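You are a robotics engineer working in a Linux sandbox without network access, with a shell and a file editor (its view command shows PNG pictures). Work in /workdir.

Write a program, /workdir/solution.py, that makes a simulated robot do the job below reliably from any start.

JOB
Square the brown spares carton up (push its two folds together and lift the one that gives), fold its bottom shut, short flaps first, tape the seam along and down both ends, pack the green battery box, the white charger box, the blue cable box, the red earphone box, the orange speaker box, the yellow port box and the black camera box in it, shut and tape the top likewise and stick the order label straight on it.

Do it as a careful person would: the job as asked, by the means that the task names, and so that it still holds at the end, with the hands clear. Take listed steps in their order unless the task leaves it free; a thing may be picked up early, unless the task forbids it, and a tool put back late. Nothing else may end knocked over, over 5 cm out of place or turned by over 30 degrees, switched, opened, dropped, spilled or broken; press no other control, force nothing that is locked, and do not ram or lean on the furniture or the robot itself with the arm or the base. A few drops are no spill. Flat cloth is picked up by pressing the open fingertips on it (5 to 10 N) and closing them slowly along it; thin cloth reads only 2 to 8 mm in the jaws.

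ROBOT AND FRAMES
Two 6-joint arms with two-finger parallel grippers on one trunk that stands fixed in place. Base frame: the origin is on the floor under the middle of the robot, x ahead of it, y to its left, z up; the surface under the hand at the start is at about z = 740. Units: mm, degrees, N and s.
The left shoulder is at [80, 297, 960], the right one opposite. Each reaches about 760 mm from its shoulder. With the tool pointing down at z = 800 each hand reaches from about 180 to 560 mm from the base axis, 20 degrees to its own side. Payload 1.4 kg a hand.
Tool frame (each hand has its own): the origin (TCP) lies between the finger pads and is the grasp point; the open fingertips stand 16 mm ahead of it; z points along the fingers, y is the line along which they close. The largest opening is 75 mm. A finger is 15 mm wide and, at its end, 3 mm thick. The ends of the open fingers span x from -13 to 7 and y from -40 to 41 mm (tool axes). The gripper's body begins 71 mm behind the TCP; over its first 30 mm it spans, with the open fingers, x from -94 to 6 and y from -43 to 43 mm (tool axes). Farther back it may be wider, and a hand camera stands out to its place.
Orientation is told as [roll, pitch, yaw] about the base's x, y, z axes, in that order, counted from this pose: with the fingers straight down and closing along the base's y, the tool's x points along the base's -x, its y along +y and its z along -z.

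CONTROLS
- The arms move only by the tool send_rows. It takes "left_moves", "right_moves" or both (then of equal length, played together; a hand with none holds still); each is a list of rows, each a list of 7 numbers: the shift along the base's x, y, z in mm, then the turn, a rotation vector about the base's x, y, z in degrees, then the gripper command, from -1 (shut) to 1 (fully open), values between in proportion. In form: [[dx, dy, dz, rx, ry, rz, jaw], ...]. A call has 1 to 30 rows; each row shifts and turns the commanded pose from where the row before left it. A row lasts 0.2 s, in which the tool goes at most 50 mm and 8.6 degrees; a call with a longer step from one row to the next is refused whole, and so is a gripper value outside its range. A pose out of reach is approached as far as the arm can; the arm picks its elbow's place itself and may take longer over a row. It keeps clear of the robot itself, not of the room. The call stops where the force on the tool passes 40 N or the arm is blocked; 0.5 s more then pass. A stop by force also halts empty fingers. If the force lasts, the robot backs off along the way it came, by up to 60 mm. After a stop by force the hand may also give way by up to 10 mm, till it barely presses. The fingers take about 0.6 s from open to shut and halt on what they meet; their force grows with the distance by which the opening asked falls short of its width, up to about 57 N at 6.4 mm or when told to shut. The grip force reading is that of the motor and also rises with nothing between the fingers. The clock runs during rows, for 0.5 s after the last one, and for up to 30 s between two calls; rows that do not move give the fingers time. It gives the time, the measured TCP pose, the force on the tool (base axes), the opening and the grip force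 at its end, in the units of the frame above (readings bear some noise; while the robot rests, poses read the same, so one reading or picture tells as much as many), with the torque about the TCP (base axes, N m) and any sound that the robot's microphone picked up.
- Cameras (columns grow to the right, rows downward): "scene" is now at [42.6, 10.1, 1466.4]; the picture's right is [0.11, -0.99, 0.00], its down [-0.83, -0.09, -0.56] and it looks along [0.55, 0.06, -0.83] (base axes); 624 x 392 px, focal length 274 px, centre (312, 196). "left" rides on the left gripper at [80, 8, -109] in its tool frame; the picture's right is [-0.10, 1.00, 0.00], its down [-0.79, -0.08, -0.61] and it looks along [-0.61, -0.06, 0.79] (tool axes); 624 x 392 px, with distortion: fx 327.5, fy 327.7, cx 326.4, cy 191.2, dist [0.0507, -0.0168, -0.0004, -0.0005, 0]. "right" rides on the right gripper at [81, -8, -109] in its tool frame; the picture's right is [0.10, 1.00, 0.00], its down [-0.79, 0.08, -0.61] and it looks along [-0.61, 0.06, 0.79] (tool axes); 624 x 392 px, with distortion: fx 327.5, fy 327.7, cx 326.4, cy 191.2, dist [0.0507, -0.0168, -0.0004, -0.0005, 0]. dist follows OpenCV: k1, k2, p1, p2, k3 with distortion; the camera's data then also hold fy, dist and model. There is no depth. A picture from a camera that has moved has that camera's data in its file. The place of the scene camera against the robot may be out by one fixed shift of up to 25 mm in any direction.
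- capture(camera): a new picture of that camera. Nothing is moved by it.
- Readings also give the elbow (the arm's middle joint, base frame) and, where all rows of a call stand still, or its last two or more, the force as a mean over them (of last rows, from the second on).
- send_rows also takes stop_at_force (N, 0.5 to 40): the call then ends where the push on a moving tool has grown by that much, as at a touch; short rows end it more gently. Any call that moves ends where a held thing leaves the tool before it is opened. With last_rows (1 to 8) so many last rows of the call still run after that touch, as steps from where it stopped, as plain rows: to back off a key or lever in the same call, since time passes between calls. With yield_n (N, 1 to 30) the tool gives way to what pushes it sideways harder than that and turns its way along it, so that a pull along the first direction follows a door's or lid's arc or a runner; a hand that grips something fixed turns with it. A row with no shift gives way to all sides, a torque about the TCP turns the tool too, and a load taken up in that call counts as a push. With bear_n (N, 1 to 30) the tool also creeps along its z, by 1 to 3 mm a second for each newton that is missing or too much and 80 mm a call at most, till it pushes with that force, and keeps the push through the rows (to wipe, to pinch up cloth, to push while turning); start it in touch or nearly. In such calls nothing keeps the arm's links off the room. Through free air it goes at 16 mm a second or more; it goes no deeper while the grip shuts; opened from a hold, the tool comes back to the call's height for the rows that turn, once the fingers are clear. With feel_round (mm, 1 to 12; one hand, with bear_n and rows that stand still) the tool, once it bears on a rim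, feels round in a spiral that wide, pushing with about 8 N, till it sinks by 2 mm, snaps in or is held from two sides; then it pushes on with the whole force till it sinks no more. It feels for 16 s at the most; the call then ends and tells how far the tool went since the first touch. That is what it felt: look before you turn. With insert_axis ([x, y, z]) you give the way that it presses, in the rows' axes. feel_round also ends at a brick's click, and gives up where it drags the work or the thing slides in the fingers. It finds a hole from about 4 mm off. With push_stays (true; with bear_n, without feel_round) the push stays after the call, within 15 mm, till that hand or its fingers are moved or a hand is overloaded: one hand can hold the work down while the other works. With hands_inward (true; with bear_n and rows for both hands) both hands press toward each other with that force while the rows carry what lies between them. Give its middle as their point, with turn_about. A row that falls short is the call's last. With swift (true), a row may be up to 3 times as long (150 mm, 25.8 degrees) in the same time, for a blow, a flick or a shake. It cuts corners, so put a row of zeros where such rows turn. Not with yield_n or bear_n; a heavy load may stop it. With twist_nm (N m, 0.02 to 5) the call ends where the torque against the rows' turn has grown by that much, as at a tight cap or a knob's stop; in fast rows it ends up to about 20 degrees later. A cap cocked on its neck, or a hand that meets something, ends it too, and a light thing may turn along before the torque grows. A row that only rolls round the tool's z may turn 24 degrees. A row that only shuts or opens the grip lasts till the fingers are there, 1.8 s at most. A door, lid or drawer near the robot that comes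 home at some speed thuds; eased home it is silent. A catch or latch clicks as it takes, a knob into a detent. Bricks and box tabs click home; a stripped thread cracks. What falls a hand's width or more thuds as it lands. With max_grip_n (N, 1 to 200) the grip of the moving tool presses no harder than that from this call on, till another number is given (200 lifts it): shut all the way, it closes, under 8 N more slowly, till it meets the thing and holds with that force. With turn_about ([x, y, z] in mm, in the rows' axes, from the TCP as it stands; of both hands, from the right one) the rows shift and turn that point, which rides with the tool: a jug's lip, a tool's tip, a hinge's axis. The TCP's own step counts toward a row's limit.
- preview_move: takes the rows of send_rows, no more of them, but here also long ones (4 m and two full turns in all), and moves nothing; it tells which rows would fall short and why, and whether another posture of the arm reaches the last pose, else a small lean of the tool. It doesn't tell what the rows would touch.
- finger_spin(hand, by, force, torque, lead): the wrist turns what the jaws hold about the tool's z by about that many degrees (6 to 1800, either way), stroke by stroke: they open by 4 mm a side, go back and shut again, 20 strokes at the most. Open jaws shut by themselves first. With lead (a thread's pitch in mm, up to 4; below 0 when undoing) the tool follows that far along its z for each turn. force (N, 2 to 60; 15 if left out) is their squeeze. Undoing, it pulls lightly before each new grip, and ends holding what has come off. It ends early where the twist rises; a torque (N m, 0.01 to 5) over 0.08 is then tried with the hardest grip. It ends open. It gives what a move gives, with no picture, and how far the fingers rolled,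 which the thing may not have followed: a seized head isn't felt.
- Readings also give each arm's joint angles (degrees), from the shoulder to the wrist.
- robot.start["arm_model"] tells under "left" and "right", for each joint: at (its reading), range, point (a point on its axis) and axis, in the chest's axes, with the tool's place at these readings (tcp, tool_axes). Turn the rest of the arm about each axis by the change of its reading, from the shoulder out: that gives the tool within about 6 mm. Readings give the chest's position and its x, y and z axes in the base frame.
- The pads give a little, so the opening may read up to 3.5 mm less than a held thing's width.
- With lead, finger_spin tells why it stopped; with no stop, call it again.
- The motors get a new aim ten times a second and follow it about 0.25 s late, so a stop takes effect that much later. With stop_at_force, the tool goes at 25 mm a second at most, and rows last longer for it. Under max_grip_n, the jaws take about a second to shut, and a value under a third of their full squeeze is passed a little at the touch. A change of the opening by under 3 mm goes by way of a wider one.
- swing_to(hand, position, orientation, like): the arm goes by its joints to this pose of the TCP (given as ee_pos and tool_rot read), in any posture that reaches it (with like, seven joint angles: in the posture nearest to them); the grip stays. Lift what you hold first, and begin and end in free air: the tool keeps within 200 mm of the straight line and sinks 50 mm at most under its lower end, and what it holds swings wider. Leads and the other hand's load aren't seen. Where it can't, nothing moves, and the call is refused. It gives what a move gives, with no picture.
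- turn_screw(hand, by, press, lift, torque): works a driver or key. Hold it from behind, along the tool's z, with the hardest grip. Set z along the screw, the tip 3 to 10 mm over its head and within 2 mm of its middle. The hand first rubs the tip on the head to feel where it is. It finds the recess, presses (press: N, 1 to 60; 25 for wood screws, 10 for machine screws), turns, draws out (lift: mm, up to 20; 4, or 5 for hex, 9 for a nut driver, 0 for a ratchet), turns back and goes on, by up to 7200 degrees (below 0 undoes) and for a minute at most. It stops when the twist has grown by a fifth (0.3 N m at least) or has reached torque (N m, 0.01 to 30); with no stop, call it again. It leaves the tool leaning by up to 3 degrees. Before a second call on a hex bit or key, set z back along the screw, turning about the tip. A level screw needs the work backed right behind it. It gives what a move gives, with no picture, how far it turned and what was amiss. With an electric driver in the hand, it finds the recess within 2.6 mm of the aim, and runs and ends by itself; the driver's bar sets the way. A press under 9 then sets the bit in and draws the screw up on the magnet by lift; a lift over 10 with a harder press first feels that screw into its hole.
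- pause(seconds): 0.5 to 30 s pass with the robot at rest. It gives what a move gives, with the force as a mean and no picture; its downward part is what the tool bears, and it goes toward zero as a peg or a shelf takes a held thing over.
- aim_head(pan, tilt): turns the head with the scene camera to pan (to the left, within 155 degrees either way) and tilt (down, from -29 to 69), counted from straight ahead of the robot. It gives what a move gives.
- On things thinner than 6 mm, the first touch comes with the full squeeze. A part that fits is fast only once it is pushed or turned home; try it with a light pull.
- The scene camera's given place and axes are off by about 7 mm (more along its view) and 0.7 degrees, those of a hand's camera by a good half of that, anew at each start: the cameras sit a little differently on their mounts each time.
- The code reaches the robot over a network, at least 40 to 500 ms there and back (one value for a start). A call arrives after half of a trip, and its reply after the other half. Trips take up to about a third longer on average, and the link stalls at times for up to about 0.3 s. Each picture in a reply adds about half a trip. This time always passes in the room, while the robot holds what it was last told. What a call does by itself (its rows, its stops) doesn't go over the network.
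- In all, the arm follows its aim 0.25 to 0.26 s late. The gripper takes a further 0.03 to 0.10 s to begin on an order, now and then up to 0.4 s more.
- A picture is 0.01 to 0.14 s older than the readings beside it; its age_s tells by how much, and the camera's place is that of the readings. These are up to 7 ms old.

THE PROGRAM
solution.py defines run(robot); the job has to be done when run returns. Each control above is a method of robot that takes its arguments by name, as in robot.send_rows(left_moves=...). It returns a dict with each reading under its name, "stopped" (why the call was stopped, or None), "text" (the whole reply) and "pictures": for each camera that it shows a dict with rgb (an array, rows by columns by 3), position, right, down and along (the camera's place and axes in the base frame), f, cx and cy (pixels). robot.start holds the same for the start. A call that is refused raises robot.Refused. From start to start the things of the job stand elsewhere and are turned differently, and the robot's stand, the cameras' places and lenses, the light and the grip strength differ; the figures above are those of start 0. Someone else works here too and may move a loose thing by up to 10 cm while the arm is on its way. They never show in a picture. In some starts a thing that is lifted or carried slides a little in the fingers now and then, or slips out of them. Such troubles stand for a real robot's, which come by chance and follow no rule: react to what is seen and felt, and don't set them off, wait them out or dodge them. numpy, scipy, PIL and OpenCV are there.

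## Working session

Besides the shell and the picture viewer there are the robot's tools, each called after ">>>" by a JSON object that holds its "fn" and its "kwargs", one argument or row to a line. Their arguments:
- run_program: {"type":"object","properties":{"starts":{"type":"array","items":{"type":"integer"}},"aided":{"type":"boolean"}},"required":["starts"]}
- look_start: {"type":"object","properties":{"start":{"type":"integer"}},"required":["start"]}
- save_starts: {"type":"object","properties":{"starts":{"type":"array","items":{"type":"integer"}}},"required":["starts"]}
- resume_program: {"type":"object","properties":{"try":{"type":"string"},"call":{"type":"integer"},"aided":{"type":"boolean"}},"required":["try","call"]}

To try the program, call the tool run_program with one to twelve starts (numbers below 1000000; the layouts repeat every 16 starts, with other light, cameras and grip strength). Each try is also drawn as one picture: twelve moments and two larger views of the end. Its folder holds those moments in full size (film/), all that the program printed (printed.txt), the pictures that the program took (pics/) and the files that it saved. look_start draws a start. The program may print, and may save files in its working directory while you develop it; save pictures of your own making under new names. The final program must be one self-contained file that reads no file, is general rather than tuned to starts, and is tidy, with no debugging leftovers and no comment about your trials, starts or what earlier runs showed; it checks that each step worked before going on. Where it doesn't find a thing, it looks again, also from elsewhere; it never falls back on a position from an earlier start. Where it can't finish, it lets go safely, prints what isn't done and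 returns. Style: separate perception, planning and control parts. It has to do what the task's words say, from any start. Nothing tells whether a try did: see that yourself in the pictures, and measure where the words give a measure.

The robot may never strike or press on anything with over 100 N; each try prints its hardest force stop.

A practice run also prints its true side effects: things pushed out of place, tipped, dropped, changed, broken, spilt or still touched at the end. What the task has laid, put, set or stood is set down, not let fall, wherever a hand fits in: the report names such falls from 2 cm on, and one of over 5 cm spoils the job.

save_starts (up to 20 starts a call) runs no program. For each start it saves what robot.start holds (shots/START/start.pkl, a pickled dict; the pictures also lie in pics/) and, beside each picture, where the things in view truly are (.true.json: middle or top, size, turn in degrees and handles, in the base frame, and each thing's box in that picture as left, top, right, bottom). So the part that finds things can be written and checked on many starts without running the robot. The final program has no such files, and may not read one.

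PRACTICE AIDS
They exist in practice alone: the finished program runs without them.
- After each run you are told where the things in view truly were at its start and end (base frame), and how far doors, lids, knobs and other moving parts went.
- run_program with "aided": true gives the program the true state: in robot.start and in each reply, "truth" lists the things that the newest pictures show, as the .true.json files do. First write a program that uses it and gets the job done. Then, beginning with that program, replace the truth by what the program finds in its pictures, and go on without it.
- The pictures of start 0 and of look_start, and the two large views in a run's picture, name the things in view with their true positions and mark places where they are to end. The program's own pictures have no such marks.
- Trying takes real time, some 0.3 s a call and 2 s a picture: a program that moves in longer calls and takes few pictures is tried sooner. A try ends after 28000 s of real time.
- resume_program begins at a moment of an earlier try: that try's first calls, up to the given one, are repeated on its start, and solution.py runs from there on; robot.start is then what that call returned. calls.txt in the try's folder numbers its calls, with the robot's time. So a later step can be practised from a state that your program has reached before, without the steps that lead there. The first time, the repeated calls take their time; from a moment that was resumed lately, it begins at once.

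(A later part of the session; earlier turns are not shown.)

```bash
cd /workdir && ls && wc -l p/*.py && cat mk.py ed.py | head -120
```

```text
__pycache__
a1.py
a2.py
a3.py
a4.py
a5.py
a6.py
a7.py
a8.py
a9.py
an1.py
an2.py
b1.py
b10.py
b11.py
b2.py
b3.py
b4.py
b5.py
b6.py
b7.py
b8.py
b9.py
c1.py
c2.py
c3.py
c4.py
c5.py
c6.py
c7.py
cache
coll.py
d1.py
dev.py
e1.py
ed.py
fake.py
final_v1.py
fitkin.py
gr.py
layouts.pkl
lb.py
lib.py
mk.py
mk.sh
mont.py
near.py
off.py
p
p_v1
pics
pk.py
plib.py
rt.py
rt2.py
runs
shots
solution.py
src
st.py
start0
sv.py
t.sh
tips.py
top.py
tr.py
ts.sh
v.py
w36.py
why.py
x1.py
x2.py
x3.py
x4.py
xs.py
   180 p/a_geometry.py
   190 p/b_robot.py
   194 p/c_things.py
   276 p/d_see.py
   244 p/e_find.py
   228 p/f_moves.py
   485 p/g_plan.py
   202 p/h_control.py
   761 p/i_job.py
  2760 total
# mk.py final | mk.py [last=N] [from=RUN:STEP] [snap=tag:cam+cam,...] [extra=file] [skip=a,b]
import sys,glob,re,pickle,os
from lib import load
A=dict(a.split('=',1) if '=' in a else (a,1) for a in sys.argv[1:])
s=''.join(open(f).read() for f in sorted(glob.glob('/workdir/p/[a-z]_*.py')))
if 'final' in A:
    s=''.join(l for l in s.splitlines(True) if not re.search(r'(?<![\w.])trace\(',l))
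else:
    first=0
    if 'from' in A:
        run,first=A['from'].split(':'); first=int(first)
        n,kw=[(n,kw) for n,fn,kw,r in load(run,False) if fn=='state' and kw['step']==first][0]
        s+='\nN0=%d\nSTATE=%r\n'%(n,pickle.dumps(kw)); print('resume at call',n)
    snap={k:v.split('+') for k,v in (e.split(':') for e in A['snap'].split(','))} if 'snap' in A else {}
    s+='\nFIRST=%d;LAST=%s;SNAP=%r;SKIP=(%s);LIMIT=%s\n'%(first,A.get('last',99),snap,A.get('skip','-1')+',',A.get('limit',3600))+open('/workdir/dev.py').read()
    if 'extra' in A: s+=open(A['extra']).read()
compile(s,'solution.py','exec'); open('/workdir/solution.py','w').write(s); os.system('date')
def sub(f,a,b,n=1):
    f=[g for g in __import__('glob').glob('/workdir/p/'+f+'_*.py')][0] if len(f)==1 else f
    s=open(f).read(); assert s.count(a)==n,(f,a[:60],s.count(a)); open(f,'w').write(s.replace(a,b))
def cut(f,a,b,new):
    """replace from the start of a up to (not including) b"""
    f=[g for g in __import__('glob').glob('/workdir/p/'+f+'_*.py')][0] if len(f)==1 else f
    s=open(f).read(); assert s.count(a)==1,(f,a[:60],s.count(a)); i=s.index(a); j=s.index(b,i+len(a)) if b else len(s); open(f,'w').write(s[:i]+new+s[j:])
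```

```bash
cd /workdir && cat p/i_job.py
```

```text
# ======================================================================================================
# The job
# ======================================================================================================

class Worker:
    """The robot's plain skills: getting about, looking, and taking things up and putting them down."""

    HEAD_AIMS = ((-5, 58), (15, 55), (-25, 55))
    BOX_GRIP, FULL_GRIP = 30, 200

    def __init__(self, robot):
        self.rig, self.world = Rig(robot), World()
        self.arms = self.rig.arms
        self.planner = Planner(self.world, self.arms)
        self.tints, self.scene_slip = {}, Pose()
        self.taken_from = {}

    # ---- getting about

    def travel(self, rest=0, **goals):
        """Bring hands to aims through free air: together if they can, or else in the order given."""
        balls = {hand: arm.balls(arm.wanted, arm.width) for hand, arm in self.arms.items()}
        paths = {}
        for hand, goal in goals.items():
            arm = self.arms[hand]
            if max(arm.aim.pose.gap(goal.pose)) > 0.5 or arm.aim.jaw != goal.jaw:
                paths[hand] = self.planner.route(hand, arm.wanted, goal, max(arm.width, goal.jaw), balls[OTHER[hand]])
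                balls[hand] = arm.balls(paths[hand][-1], goal.jaw)
        for group in [paths] if len(paths) == 2 and self.planner.apart(paths) else [{hand: paths[hand]} for hand in paths]:
            self.rig.follow(group, {hand: goal.jaw for hand, goal in goals.items()}, rest)

    def go_alone(self, hand, goal):
        """Bring one hand to a halt at an aim, with the other at rest."""
        self.travel(3, **{OTHER[hand]: resting(OTHER[hand]), hand: goal})

    def rest(self):
        self.travel(3, **{hand: resting(hand) for hand in HANDS})

    def withdraw(self):
        """Come to rest from wherever a step broke off."""
        hands = sorted(HANDS, key=lambda hand: len(self.arms[hand].load.blocks))
        for order in (hands, hands[::-1], hands):
            try:
                return self.draw_back(order)
            except Failed as trouble:
                print(f"While drawing back, {trouble}.")
        raise Failed("the hands cannot be drawn back")

    def draw_back(self, hands):
        """Ease off, get clear, lay down what is held where it came from, and rest."""
        for hand, arm in self.arms.items():
            if arm.load.blocks and arm.width < 5:
                arm.load = Load()
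            if not arm.load.blocks and arm.aim.jaw < arm.width - 1:
                self.rig.jaws(hand, min(arm.width + 12, OPEN))
        with contextlib.suppress(Failed):
            self.rig.move(**{hand: Aim(arm.pose, arm.aim.jaw) for hand, arm in self.arms.items()})
        for hand in hands:
            arm, other = self.arms[hand], self.arms[OTHER[hand]]
            self.rig.move(speed=80, **{hand: self.planner.retreat(hand, arm.wanted, arm.aim.jaw, other.balls(other.wanted, other.width))})
        for hand in sorted(hands, key=lambda hand: len(self.arms[hand].load.blocks)):
            self.rig.anchor(hand)
            if self.arms[hand].load.blocks:
                self.put(hand, self.taken_from[hand])
            self.travel(3, **{hand: resting(hand)})

    # ---- looking

    def look(self, name):
        picture = self.rig.picture(name)
        if name in self.arms:
            arm = self.arms[name]
            camera = HandShot(picture, name, arm.mount, arm.lead, arm.width)
            camera.pose = camera.place(arm.errors)
        else:
            camera = Camera(picture)
            camera.pose = camera.pose @ self.scene_slip
        camera.tint = self.tints.get(name, camera.tint)
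        return camera.without([part for hand, arm in self.arms.items() if hand != name for part in arm.kin.parts(arm.angles, arm.width)], 7)

    def look_from_rest(self):
        self.rest()
        return [self.look(name) for name in ("scene", *HANDS)]

    def look_closely(self, hand, target, distance):
        self.go_alone(hand, self.planner.view(hand, target, distance))
        return self.look(hand)

    def look_round(self, hands=HANDS):
        """Pictures of the table, one by one as they are needed: by the head, and then from over each part of it."""
        self.rest()
        yield self.look("scene")
        for hand in hands:
            for x, y in ((-170, 330), (50, 330), (30, 60), (-200, 60)):
                yield self.look_closely(hand, self.world.table((x, y * SIDE[hand], 0)), 420)

    def calibrate(self):
        """Find the flat carton and the table, and by them the errors of the arms and the cameras."""
        world = self.world
        self.rest()
        self.scene_slip = Pose()
        for pan, tilt in self.HEAD_AIMS:
            self.rig.aim_head(pan, tilt)
            scene = self.look("scene")
            scene.tint = self.tints["scene"] = table_tint(scene)
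            ground = find_flat_carton(scene)
            if ground is not None:
                break
        else:
            raise Failed("the flat carton is not to be seen")
        scene.tint = self.tints["scene"] = tint_round(scene, ground)
        world.carton, world.table = Carton.lying(ground, Carton.FLAT), find_table(scene, ground)
        world.board = find_board(scene, world.table)
        shots = {hand: [] for hand in HANDS}
        for hand in HANDS:
            for view in self.planner.calibration_views(hand):
                self.go_alone(hand, view)
                shots[hand].append(self.look(hand))
            self.tints[hand] = card_tint(shots[hand], ground)
            for shot in shots[hand]:
                shot.tint = self.tints[hand]
        calibration = Calibration(scene, shots, ground, world.table)
        trace("calibration", [len(s) for s in shots.values()], calibration.quality, calibration)
        if calibration.quality < 0.75:
            raise Failed("the pictures of the carton do not agree")
        ground, world.table, place, errors = calibration.unpack(calibration.x)
        world.carton, self.scene_slip = Carton.lying(ground, Carton.FLAT), calibration.first[2].inv() @ place
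        for hand, arm in self.arms.items():
            arm.correct(errors[hand])

    def seek(self, what, find, hands=HANDS):
        """What find makes of the first picture round the table in which it finds anything."""
        for camera in self.look_round(hands):
            found = find(camera)
            if found:
                return found
        raise Failed(f"{what} is not to be seen")

    def seek_gun(self):
        near = self.world.table @ Pose((-100, -250, Gun.LYING))
        self.world.gun = self.seek("the tape gun", lambda camera: find_gun(
            [camera.without(self.world.carton.parts())], near, 260, range(-40, 131, 8)), HANDS[::-1])

    def seek_label(self):
        near, leaflet = self.world.table @ level(100, -300, Label.FEEDER_HIGH, -40), World.leaflet(self.world.board).corners
        self.world.feeder = self.seek("the label", lambda camera: find_label(camera.without([leaflet]), near, 160, range(-60, 61, 5)), ["right"])

    def seek_boxes(self, names):
        def find(camera):
            self.world.boxes.update(find_boxes(camera, self.world, [name for name in names if name not in self.world.boxes]))
            return all(name in self.world.boxes for name in names)
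        try:
            self.seek("a box", find)
        finally:
            self.world.missed.clear()

    def box(self, name):
        """A box on the table, which is looked for if its place is not known."""
        if name not in self.world.boxes:
            self.seek_boxes([name])
        return self.world.boxes[name]

    def see_box(self, hand, expected, reach):
        """Note where a hand's camera shows a box that is expected before it.  Returns the box, or None."""
        score, box = find_box(self.look(hand), expected, reach)
        trace("box", (score, box))
        self.world.boxes[box.name] = box
        if score < 0.4:
            del self.world.boxes[box.name]
            self.world.missed.append(expected)
        return self.world.boxes.get(box.name)

    def see_carton(self, *guesses):
        """Find the carton, which is much like one of the guesses.  Returns the pictures."""
        cameras, guesses = self.look_from_rest(), list(guesses or [self.world.carton])
        wider = guesses + [Carton(guess.pose.moved(0, 0, turn), corner, guess.flaps).on_table()
                           for guess in guesses for turn, corner in ((0, 70), (0, 50), (55, guess.corner), (-55, guess.corner))]
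        for first, tried, reach in ((0, guesses, 120), (0, wider, 200), (1, wider, 200), (2, wider, 200)):
            carton = find_carton(cameras[first:] + cameras[:first], tried, reach)
            if carton is not None:
                self.world.carton = carton
                return cameras
        raise Failed("the carton is not to be seen as it should be")

    def check_carton(self):
        """Make sure that the carton is still where it was last seen."""
        if has_moved(self.look("scene"), self.world.carton):
            raise Failed("the carton has moved")

    # ---- taking and putting

    def take(self, hand, way, widths, load, grip):
        """Go down a way, grip a thing of one of the widths at its end, and lift it."""
        self.rig.move(speed=70, rest=2, **{hand: way[:-1]})
        trace("over", hand)
        self.arms[hand].trim()
        self.rig.move(speed=25, rest=1, **{hand: way[-1]})
        if np.abs(np.subtract(widths, self.rig.jaws(hand, 0.0, grip))).min() > 6:
            self.rig.jaws(hand, way[-1].jaw)
            raise Failed(f"the {hand} hand has missed its grasp")
        trace("took", hand, widths)
        self.arms[hand].load, self.taken_from[hand] = load, way
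        self.rig.move(speed=90, **{hand: [way[-1].shifted(UP * 15).opened(0), way[0].opened(0)]})

    def put(self, hand, way):
        """Carry what is held to the start of a way, set it down at its end, and come back open."""
        arm, shut = self.arms[hand], [aim.opened(0) for aim in way]
        self.travel(**{hand: shut[0]})
        self.rig.move(speed=100, **{hand: shut[1:-1]})
        for aside in ((0, 0, 0), (0, 12, 0), (0, -12, 0), (-10, 0, 0), (10, 0, 0), (0, 0, 0)):
            if self.lower(hand, shut[-2].shifted(aside), shut[-1].shifted(aside)):
                break
        trace("put", aside, hand)
        arm.load = Load()
        if arm.width < 10:
            raise Failed(f"the {hand} hand has lost what it held")
        self.rig.move(rest=3, **{hand: [arm.aim, arm.aim, arm.aim.opened(way[-1].jaw)]})
        self.rig.move(speed=40, **{hand: way[-2].shifted(aside)})
        self.rig.move(speed=100, **{hand: way[-3::-1]})

    def lower(self, hand, over, down):
        """Lower what is held.  Returns whether it gets down, and does not come to rest on something else."""
        arm = self.arms[hand]
        self.rig.move(speed=60, rest=2, **{hand: [over, down.shifted(UP * 8)]})
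        trace("lowered", hand)
        if arm.miss[2] < 13:
            arm.trim()
        self.rig.move(speed=25, **{hand: down})
        return arm.miss[2] < 13

    def take_box(self, name, plan):
        """Take up a box as plan(box) tells.  Returns that plan, or None if there is none."""
        for _ in range(4):
            planned = self.box(name)
            chosen = plan(planned)
            if chosen is None:
                return None
            hand, grasp, *_ = chosen
            self.go_alone(hand, reaching(planned, grasp)[0])
            box = self.see_box(hand, planned, 30)
            if box and max(box.pose.gap(planned.pose)) < 15:
                del self.world.boxes[name]
                self.take(hand, reaching(box, grasp), [box_width(box, grasp), *box.size[:2]], box_load(box, grasp), self.BOX_GRIP)
                return chosen
        raise Failed(f"the {name} box is never where it was seen")

    def take_gun(self, grasp):
        """Take up the gun with the right hand."""
        self.travel(3, right=reaching_gun(self.world.gun, grasp)[0])
        cameras = [self.look(name).without(self.world.carton.parts()) for name in ("scene", "right")]
        gun = find_gun(cameras, self.world.gun, 20, (-4, 0, 4))
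        moved = gun is None or max(gun.gap(self.world.gun)) > 15
        self.world.gun = None
        if moved:
            raise Failed("the gun has moved")
        self.take("right", reaching_gun(gun, grasp), [Gun.HANDLE - 2], gun_load(grasp), self.FULL_GRIP)

    def put_gun(self, grasp, place):
        self.put("right", reaching_gun(place, grasp))
        self.world.gun = place


class Job(Worker):
    """The steps of the job.  Each one checks its outcome, and can be begun again if it fails."""

    TRIES = 4

    def __init__(self, robot):
        super().__init__(robot)
        self.work = self.gun_home = self.gun_parking = None

    def steps(self):
        def closing(end):
            return [(f"fold the short flaps of the {end}", self.fold_short),
                    (f"turn the {end}'s seam to the gun", lambda: self.draw(self.work)), (f"shut and tape the {end}", self.tape)]
        return [("calibrate the arms and cameras", self.calibrate), ("find the things", self.survey), ("clear the place of work", self.clear),
                ("square the carton up", self.square), ("stand the carton bottom up", partial(self.stand, -1)), *closing("bottom"),
                ("stand the carton upright", partial(self.stand, 1)),
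                ("draw the carton near", lambda: self.draw(self.planner.open_carton().lid)),
                *[(f"pack the {name} box", partial(self.pack, name)) for name in Planner.STOWAGE], *closing("top"),
                ("stick the label on", self.label), ("put the tape gun back", self.put_gun_back)]

    def run(self):
        """Take the steps in their order.  If one cannot be done, all that is still done is to put the gun back."""
        undone = []
        for index, (name, step) in enumerate(self.steps()):
            if trace("step", self, index, name): continue
            if undone and step != self.put_gun_back:
                undone.append(name)
                continue
            try:
                self.attempt(step)
            except Exception as trouble:
                print(f"Stopped at step {index + 1}, as {trouble}.")
                undone.append(name)
        print(f"Not done: {'; '.join(undone)}." if undone else "The order is packed, taped and labelled.")

    def attempt(self, step):
        """Try a step until it works.  Whatever goes wrong, the hands let go safely and come to rest."""
        for done in range(self.TRIES):
            try:
                if done and self.work is not None:
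                    self.take_stock()
                return step()
            except Exception as trouble:
                trace("failed", trouble)
                print(f"Drawing back, as {trouble}.")
                self.withdraw()
                if done + 1 == self.TRIES:
< truncated lines 310-475 >
... pinch in pinches.items()}

        def holding():
            return max(np.linalg.norm(arm.miss) for arm in self.arms.values()) < 22
        first, last = frames[0], frames[-1]
        self.travel(2, **{hand: way[0] for hand, way in ways((*first, 0, 35)).items()})
        self.check_carton()
        self.rig.move(speed=35, **ways((*first, 0, 8), (*first, 0, 2), (*first, 2), (*first, 4), (*first, force), (*first, force)))
        trace("pinched", *HANDS)
        if not holding():
            raise Failed("the fingers have missed the carton's walls")
        for part in (frames[:-5], frames[-5:-3], frames[-3:]):
            self.rig.move(speed=80, turn=20, **ways(*[(*frame, force) for frame in part]))
            trace("carried", *HANDS)
            if not holding():
                last = (part[-1][0].shifted(UP * max(0, *[arm.miss[2] for arm in self.arms.values()])), part[-1][1])
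                break
        self.rig.move(speed=45, **ways((*last, 2), (*last, 0, 4), (*last, 0, 35)))

    def draw(self, place):
        """Draw the carton over the table by a long flap, till its middle is at a place and its seam along that place's x."""
        for _ in range(4):
            carton = self.world.carton
            goal = Pose((*place.p[:2], carton.lid.p[2]), place.R)
            far, turn = carton.lid.gap(goal)
            if far < 22 and turn < 7:
                return
            lids = [carton.lid.toward(goal, share) for share in np.linspace(0, 1, 5)]
            grip = self.planner.flap_grip(lids)
            self.go_alone("left", grip(lids[0], 45, 50))
            self.rig.move(speed=80, left=grip(lids[0], 0, 50))
            if self.rig.jaws("left", 0.0, self.FULL_GRIP) > 0.7:
                trace("flap", "left")
                self.rig.move(speed=60, turn=20, rest=1, left=[grip(lid) for lid in lids])
                self.world.carton = carton.at(goal @ carton.lid.inv() @ carton.pose)
            self.rig.jaws("left", 50)
            self.rig.move(left=self.arms["left"].aim.shifted(UP * 50))
            self.see_carton(self.world.carton, carton)
        raise Failed("the carton does not follow its flap")

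    # ---- shutting and taping an end

    def fold_short(self):
        """Fold the short flaps in, well past shut, and hold them there so that they come to rest shut."""
        lid = self.world.carton.lid
        folds = self.planner.short_folds(lid)

        def ways(states):
            return {hand: [fold(lid, *state) for state in states] for hand, fold in folds.items()}
        self.travel(2, **{hand: way[0] for hand, way in ways(SHORT_FOLD).items()})
        self.check_carton()
        self.rig.move(speed=65, **ways(SHORT_FOLD))
        trace("overbent", *HANDS)
        self.rig.pause(12)
        self.rig.move(speed=100, **ways(SHORT_RELEASE))
        standing, self.world.carton = self.world.carton, self.world.carton.folded(90, 90, 0, 0)
        self.see_carton(self.world.carton, standing)
        if self.world.carton.flaps[standing.upper][:2].min() < 60:
            raise Failed("the short flaps do not stay down")

    def move_gun(self, place, suits=lambda gun: True):
        """Lay the gun in a place, unless it already lies near it in a way that suits."""
        if self.world.gun is None:
            self.seek_gun()
        for _ in range(3):
            far, turn = self.world.gun.gap(place)
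            if far < (20 if suits(self.world.gun) else 8) and turn < 8:
                return
            grasp, _ = self.planner.carry_grasp([self.world.gun, place])
            self.take_gun(grasp)
            self.put_gun(grasp, place)
            self.seek_gun()
        raise Failed("the gun does not come to lie in its place")

    def put_gun_back(self):
        if self.gun_home is not None:
            self.move_gun(self.gun_home)

    def fold_long(self, lid):
        """Fold both long flaps down, and leave the left hand holding them."""
        folds, begin = self.planner.long_folds(lid), np.clip(self.world.carton.flaps[self.world.carton.upper][2:].min() - 5, 0, 75)
        self.travel(2, **{hand: fold(lid, 0, 0, 40) for hand, fold in folds.items()})
        self.check_carton()
        self.rig.move(speed=60, **{hand: [fold(lid, begin / 2, 0, 20), fold(lid, begin, 0, 8)] for hand, fold in folds.items()})
        forces = dict.fromkeys(HANDS, 4.0)
        for angle in [angle for angle in (8, 20, 35, 50, 65, 80, 90, 90, 90) if angle > begin]:
            self.rig.move(speed=50, **{hand: fold(lid, angle, forces[hand], 4) for hand, fold in folds.items()})
            trace("long", angle, *HANDS)
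            if angle == 90 and max(arm.miss[2] for arm in self.arms.values()) < 10:
                break
            forces = {hand: np.clip(forces[hand] + 0.8 * arm.lacking(unit(arm.aim.push)), 2, 10) for hand, arm in self.arms.items()}
        else:
            raise Failed("the long flaps do not go down")
        self.world.carton = self.world.carton.folded(90, 90, 90, 90)
        straddle = partial(straddling, folds["left"].args[-1], lid)
        self.rig.move(speed=40, rest=2, left=[straddle(*state) for state in STRADDLE])
        off = self.arms["right"].aim.pushing((0, 0, 0))
        self.rig.move(speed=80, right=[off, off.shifted(lid.R @ (0, -60, 40))])
        trace("held", "left")

    def tape(self):
        carton, lid = self.world.carton, self.world.carton.lid
        if carton.flaps[carton.upper].min() > 80 and self.is_taped():
            return
        self.move_gun(self.gun_parking, lambda gun: self.planner.tape_grasp(lid, gun)[1] > 0)
        grasp, _ = self.planner.tape_grasp(lid, self.world.gun)
        steady, _ = self.planner.steady(lid, grasp)
        trace("taping", self.planner.tape_grasp(lid, self.world.gun)[1], grasp.R[0, 2], self.planner.steady(lid, grasp)[1], steady.args[:2])
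        self.fold_long(lid)
        self.take_gun(grasp)
        self.tape_far_end(grasp, lid)
        self.tape_seam(grasp, lid, steady)
        self.travel(left=resting("left"))
        self.put_gun(grasp, self.gun_parking)
        if not self.is_taped():
            raise Failed("the tape does not cover the seam and both ends")

    def is_taped(self):
        """Whether the tape shows along the seam and down both ends."""
        cameras, lid = self.see_carton(), self.world.carton.lid
        end = Carton.LONG / 2 + Carton.CARD
        self.go_alone("right", self.planner.view_from("right", lid((end, 0, -25)), 300, lid.R[:, 0], 53))
        lines = ((cameras, (-115, 0, 0), (115, 0, 0)), (cameras[:2], (-end, 0, -8), (-end, 0, -34)),
                 ([self.look("right")], (end, 0, -10), (end, 0, -34)))
        shares = [max(tape_share(camera, lid, *line) for camera in seen_by) for seen_by, *line in lines]
        trace("taped", shares)
        return min(shares) > 0.84

    def tape_far_end(self, grasp, lid):
        """Stick the tape to the far wall, against the left hand's hold, and roll it up and over the edge."""
        hold, right, way = self.arms["left"].aim, self.arms["right"], partial(stroke, grasp, lid)

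        def holding(*pushes):
            return [hold.pushing(hold.push + lid.R[:, 0] * push) for push in pushes]
        self.travel(right=way(TAPE_APPROACH)[0])
        self.rig.move(speed=60, right=way(TAPE_APPROACH))
        trace("stroke", lid, "near")
        self.rig.listen()
        self.rig.move(speed=35, rest=2, right=way(TAPE_STICK), left=holding(0, 1, 2, 3))
        trace("stroke", lid, "stuck")
        at_wall = right.point
        self.rig.move(speed=35, right=way(TAPE_UP[:1]))
        heard = self.rig.listen()
        if "rip" not in heard + self.roll(35, right=way(TAPE_UP[1:]), left=holding(3, 2, 1, 0)):
            raise Failed("the tape has not taken on the carton")
        trace("stroke", lid, "up")
        # Pressed down, the roller would catch on the flaps' ends; but the tape tears if it is drawn far without pressure.
        for along, high, lean in TAPE_OVER:
            self.roll(35, right=way([(along, high, lean)]))
            if (at_wall - right.point) @ lid.R[:, 0] > 24:
                break
        else:
            raise Failed("the gun does not get over the carton's edge")
        trace("stroke", lid, "over")
        for landing in ([(along, 10, lean, 0, -push) for push in (0, 1, 3, 6, 7)], TAPE_BACK):
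            if "rip" in self.roll(35, right=way([*landing, *TAPE_ON])):
                return
            trace("stroke", lid, "dry")
        raise Failed("the tape has not taken on the flaps")

    def tape_seam(self, grasp, lid, steady):
        """With the flaps held by the tape, take the left hand aside, and roll along the seam and on over the near end."""
        hold = self.arms["left"].aim
        aside = [hold.pushing(-UP * 3), hold.shifted(lid.R @ (-5, 0, 12)), hold.shifted(lid.R @ (-20, 80, 20)),
                 steady().shifted(lid.R @ (-40, 40, 25)), steady().shifted(UP * 12)]
        trace("stroke", lid, "on")
        self.rig.move(speed=100, left=aside)
        self.rig.move(speed=40, left=[steady(2), steady(6), steady(10)])
        self.roll(60, right=stroke(grasp, lid, TAPE_ALONG))
        trace("stroke", lid, "along")
        felt = lid.shifted(UP * np.clip(self.arms["right"].miss[2], -8, 3))
        self.tape_near_end(grasp, felt, steady)
        self.rig.move(speed=80, left=[steady(), *aside[:2:-1]])

    def tape_near_end(self, grasp, lid, steady):
        """Feel for the lid's near edge with the roller, roll down the wall against the left hand's hold, and cut."""
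        self.roll(30, right=stroke(grasp, lid, TAPE_OUT), left=steady(14))
        for _ in range(3):
            trace("stroke", lid, "out")
            if self.arms["right"].miss[2] < 8:
                break
            lid = lid @ Pose((-6, 0, -2))
            self.roll(30, right=stroke(grasp, lid, TAPE_OUT[-1:]))
        self.rig.move(speed=32, right=stroke(grasp, lid, TAPE_IN), left=[steady(14, -push) for push in (1, 2, 3)])
        trace("stroke", lid, "down")
        for aim in stroke(grasp, lid, TAPE_CUT):
            if "snap" in self.rig.listen():
                break
            self.rig.move(turn=15, right=aim)
        self.rig.move(speed=50, right=stroke(grasp, lid, TAPE_LEAVE), left=steady(14))

    def roll(self, speed, **ways):
        """A move during which the tape has to stay whole.  Returns what is heard."""
        self.rig.move(speed=speed, **ways)
        heard = self.rig.listen()
        if "snap" in heard:
            raise Failed("the tape has torn")
        return heard

    # ---- packing and labelling

    def pack(self, name):
        """Put a box into the carton.  It is in once the jaws have held it all the way to its place there."""
        if name not in self.world.boxes and self.has_fallen_in(name):
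            return
        for _ in range(6):
            chosen = self.take_box(name, self.planner.packing)
            if chosen or not (self.shift(self.box(name), [], self.planner) or self.unblock(self.box(name))):
                break
        if chosen is None:
            raise Failed(f"the {name} box cannot be taken as it lies")
        hand, _, place, way = chosen
        self.check_carton()
        self.put(hand, way)
        self.world.packed[name] = place.at(self.world.carton.lid.inv() @ place.pose)
        trace("stowed", self.world.packed[name].pose.p, place)

    def has_fallen_in(self, name):
        """Look for a box that is lost, in the carton and on the table.  Returns whether it is in the carton."""
        lid = self.world.carton.lid
        expected = Box(name, lid.shifted(-UP * 80))
        self.go_alone("left", self.planner.view_from("left", expected.pose.p, 370, UP, 0))
        score, box = find_packed(self.look("left"), lid, expected, self.world.packed.values())
        trace("packed", (score, box), lid.inv()(box.pose.p))
        if score < 0.65:
            try:
                self.seek_boxes([name])
                return False
            except Failed:
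                if score < 0.2:
                    raise
        self.world.packed[name] = box.at(lid.inv() @ box.pose)
        return True

    def unblock(self, box):
        """Move one of the boxes that lie in front of or beside a box.  Returns whether there was any way to."""
        zones = [self.planner.lane(box), Block(box.pose, box.size + 70)]
        others = [other for other in self.world.boxes.values() if other is not box and Solids(zones).clearance(other.balls) < 0]
        return any(self.shift(other, zones, self.planner) for other in sorted(others, key=lambda other: other.pose.p[0]))

    def label(self):
        label = find_label(self.look_closely("right", self.world.feeder.p, 300), self.world.feeder, 110, range(-30, 31, 3))
        if label is None:
            raise Failed("the label is not on its feeder")
        self.world.feeder, carton = label, self.world.carton
        spot, hold, dab = self.planner.label_moves(carton.lid)
        self.take_label(partial(hold, label))
        scene = self.look("scene")
        if has_moved(scene, carton):
            self.world.carton = find_carton([scene], [carton], 120) or carton
        place = self.world.carton.lid @ spot
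        self.lay_label(partial(hold, place), partial(dab, place))
        self.press_label(partial(dab, place))
        stuck = next(filter(None, (find_label(camera, place, 40, range(-30, 31, 3)) for camera in self.see_carton())), None)
        if stuck is None or abs(wrap(stuck.yaw - self.world.carton.lid.yaw, 180)) > 8:
            raise Failed("the label does not lie straight on the carton")

    def take_label(self, hold):
        approach, lift = ([hold(*state) for state in states] for states in (LABEL_APPROACH, LABEL_LIFT))
        self.travel(right=approach[0])
        self.rig.move(speed=80, right=approach[:2])
        self.rig.move(speed=30, rest=1, right=approach[2:])
        trace("round label", "right")
        self.rig.move(rest=3, right=lift[:1])
        self.rig.move(speed=80, right=lift)

    def lay_label(self, hold, dab):
        """Lay the label's far end on the carton, pin it there with the left hand, and let the near end go."""
        laying, leaving = ([hold(*state) for state in states] for states in (LABEL_LAY, LABEL_LEAVE))
        self.travel(2, right=laying[0], left=dab(45, 60, 60))
        trace("label held", "right")
        self.rig.move(speed=40, right=laying)
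        self.rig.move(speed=50, rest=2, left=[dab(42, 0, 22), dab(42, 0, 1), dab(42, 0, 0, 5)])
        self.rig.move(speed=40, rest=3, right=[leaving[0].opened(0), leaving[0]])
        self.rig.move(speed=30, right=leaving)
        self.travel(right=resting("right"))

    def press_label(self, dab):
        last = (42, 0)
        for spot in LABEL_DABS:
            self.rig.move(speed=70, rest=1, left=[dab(*last), dab(*last, 12), dab(*spot, 12), dab(*spot), dab(*spot, 0, 5)])
            last = spot
        self.rig.move(speed=70, left=[dab(*last), dab(*last, 60)])


def run(robot):
    Job(robot).run()
```

```bash
cd /workdir && sed -n 308,480p p/i_job.py
```

```text
                self.withdraw()
                if done + 1 == self.TRIES:
                    raise

    def take_stock(self):
        """See where the carton and the gun have got to.  Long flaps that are not taped spring up."""
        carton = self.world.carton
        sprung = [carton.folded(90, 90, angle, angle) for angle in (25, 52) if carton.stands and carton.flaps[carton.upper][0] > 60]
        self.see_carton(carton, *sprung)
        self.seek_gun()

    # ---- getting ready

    def survey(self):
        self.rest()
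        self.world.board = find_board(self.look("scene"), self.world.table)
        self.seek_gun()
        self.seek_label()
        self.seek_boxes(Box.SIZES)
        self.work, self.gun_home = self.planner.work_place(), self.world.gun
        self.gun_parking = self.planner.gun_parking(self.work)

    def zones(self):
        """The room on the table that has to stay clear of boxes."""
        zones = Planner.work_zones(self.work) + [Block(self.planner.open_carton().pose, (265, 200, 200))]
        zones += [Block(block.pose, block.size + 20) for block in Gun.blocks(self.gun_parking)]
        return zones + Planner.squaring_zones(self.planner.flat_place(), self.work)

    def clear(self):
        """Move each box that would be in the way, or could not be reached once the carton stands."""
        for box in sorted(self.world.boxes.values(), key=lambda box: box.pose.p[0]):
            self.attempt(partial(self.clear_away, box.name))

    def clear_away(self, name):
        zones = self.zones()
        for _ in range(4):
            box, later = self.box(name), self.planner.foreseen(name, self.gun_parking)
            if Solids(zones).clearance(box.balls) > 0 and later.within_reach(box) or not self.shift(box, zones, later):
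                return

    def shift(self, box, zones, later):
        """Put a box in a better place, or draw it nearer.  Returns whether there was any way to."""
        trace("shifting", box)
        chosen = self.take_box(box.name, lambda box: self.planner.restaging(box, zones, later))
        if chosen:
            hand, _, place, way = chosen
            self.put(hand, way)
        else:
            chosen = self.planner.slide(self.box(box.name))
            trace("slide", chosen and chosen[::2])
            if chosen is None:
                return False
            hand, on_top, place = chosen
            box = self.box(box.name)
            self.go_alone(hand, on_top(box.top, 0, 45))
            seen = self.see_box(hand, box, 30)
            if seen and np.linalg.norm(seen.top - box.top) < 15:
                self.slide(hand, on_top, *slide_points(seen, place))
        self.rig.pause(0.5)
        self.see_box(hand, place, 120)
        return True

    def slide(self, hand, on_top, start, end, press=5.5, drag=1.0):
        """Draw a thing over the table with the fingertips."""
        self.rig.move(speed=40, rest=2, **{hand: on_top(start, 0, 12)})
        self.arms[hand].trim()
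        self.rig.move(speed=40, **{hand: [on_top(start, force) for force in (1, 3, press, press)]})
        trace("pressed", hand)
        self.rig.move(speed=40, rest=1, **{hand: on_top(end).pushing(drag * unit(end - start) - press * UP)})
        trace("slid", hand)
        self.rig.move(speed=70, **{hand: [on_top(end, press / 2), on_top(end), on_top(end, 0, 45)]})

    # ---- squaring and turning the carton

    def make_room(self):
        """Draw the flat carton away from the gun, if it lies too close to it."""
        for _ in range(3):
            place = self.planner.flat_place()
            if self.world.carton.corner > 12 or place.gap(self.world.carton.ground)[0] < 1:
                return
            on_top, start, end = self.planner.carton_slide(place)
            self.go_alone("left", on_top(start, 0, 45))
            self.slide("left", on_top, start, end, 8.0, 4.0)
            self.see_carton()

    def square(self):
        self.make_room()
        carton = self.world.carton
        (first, last, brace, cage), rating = self.planner.squaring(carton.ground)
        trace("squaring", brace.args, cage.args, carton.ground.inv()(first.p), rating)
        if rating < -3:
            raise Failed("the hands have no room at the carton's folds")
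        if carton.corner < 60:
            self.push_folds(first, last, brace, cage)
            begin, top = 95, 135
        else:
            last, begin, top = first, carton.corner - 5, 142
            self.go_alone("right", cage(last, begin, 0, 0, 0, 45))
            self.rig.move(right=cage(last, begin))
        # The card springs back, so it is bent well past square and held there.
        self.rig.move(speed=60, right=[cage(last, corner, np.interp(corner, (95, 125), (3, 0)), np.interp(corner, (100, 140), (8, 4)))
                                       for corner in np.linspace(begin, top, 5)])
        trace("overbent", "right")
        self.rig.pause(20)
        self.rig.move(speed=60, right=[cage(last, top - back, 0, max(3 - back / 12, 0)) for back in range(10, 51, 10)]
                      + [cage(last, top - 50, 0, 0, 30, 50)])
        self.world.carton = Carton.lying(last @ first.inv() @ carton.ground, 90)
        self.see_carton(*[Carton.lying(self.world.carton.ground, corner) for corner in (90, 65, 35, Carton.FLAT)])
        if abs(self.world.carton.corner - 92) > 9:
            raise Failed("the carton does not stay square")

    def push_folds(self, first, last, brace, cage):
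        """Push the flat carton's folds together, and lift the one that gives until the walls stand."""
        def squeeze(*states, ground=first, high=0.0, rest=0):
            states = [(max(corner, begin), force) for corner, force in states]
            self.rig.move(speed=50, turn=20, rest=rest, left=[brace(ground, *state, 0, high) for state in states],
                          right=[cage(ground, *state, 0, 0, np.interp(state[0], (12, 30), (raised, 0))) for state in states])
            trace("squeezed", raised, *HANDS)
        begin, raised = self.world.carton.corner, 3.5
        self.travel(2, left=brace(first, begin, 0, 8, 50), right=cage(first, begin, 0, 0, 12, 60))
        self.check_carton()
        self.rig.move(speed=80, left=brace(first, begin, 0, 7, 12), right=cage(first, begin, 0, 0, 12, 12))
        # The fold gives most easily to a push near its top.
        for correction in range(4):
            self.rig.move(speed=30, left=brace(first, begin, 0, 3), right=cage(first, begin, 0, 0, 12, raised))
            squeeze((2, 3), (2, 3), (2, 6), (2, 6), rest=2)
            too_high = raised + self.arms["right"].miss[2] - 4.2
            if abs(too_high) < 1.5 or begin > 8 or correction == 3:
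                break
            self.rig.move(speed=50, left=[brace(first, begin, 2), brace(first, begin, 0, 3)],
                          right=[cage(first, begin, force, 0, gap, raised) for force, gap in ((2, 0), (0, 12))])
            raised = np.clip(raised - 0.8 * too_high, -1, 10)
        for hardest in (21, 25):
            breaking = [(6, 10), *[(12, force) for force in (12, 15, 18, 18, hardest, hardest, hardest, hardest)]]
            squeeze(*[state for state in breaking + list(RISING) if state[0] >= min(begin, 50)])
            held_apart = (self.arms["left"].miss - self.arms["right"].miss) @ first.R[:, 1]
            if held_apart < -50 or max(np.linalg.norm(arm.miss) for arm in self.arms.values()) > 70:
                raise Failed("the fingers have slipped off the carton's folds")
            if held_apart < 33:
                break
        else:
            raise Failed("the carton's fold does not give")
        squeeze((60, 5))
        squeeze((60, 5), high=20)
        squeeze((70, 4), (80, 4), (95, 3.5), ground=last, high=20)
        held = cage(last, 95, 3, 8)
        self.rig.move(left=[self.arms["left"].aim, brace(last, 95, 0, 25, 40), brace(last, 95, 0, 130, 150)], right=held)

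    def stand(self, up):
        """Turn the carton over between the fingertips until its top points up (1) or down (-1)."""
        for _ in range(8):
            carton = self.world.carton
            standing = carton.pose.R[2, 2] * up > 0.5
            sheared = standing and up < 0 and abs(carton.corner - 90) > 6
            if standing and not carton.askew and not sheared:
                return
            frames, hold, pinches = self.planner.turning(self.work.p, standing)
            self.carry(frames, pinches, 10 if hold is TO_SQUARE else 7)
            held = frames[0][0].inv() @ carton.pose
            guesses = [carton.at(frames[-1][0] @ Pose(R=rot_y(more)) @ held).on_table() for more in (0, -90, 90)]
            self.world.carton = guesses[0]
            self.see_carton(*guesses[:2 if carton.flaps.max() < 60 else 3])
        raise Failed("the carton does not come to stand as it should")

    def carry(self, frames, pinches, force):
        """Pinch the carton by two walls and take it through frames, for as long as it stays between the fingers."""
        def ways(*states):
            return {hand: [pinch(*state) for state in states] for hand, pinch in pinches.items()}

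        def holding():
            return max(np.linalg.norm(arm.miss) for arm in self.arms.values()) < 22
        first, last = frames[0], frames[-1]
        self.travel(2, **{hand: way[0] for hand, way in ways((*first, 0, 35)).items()})
```

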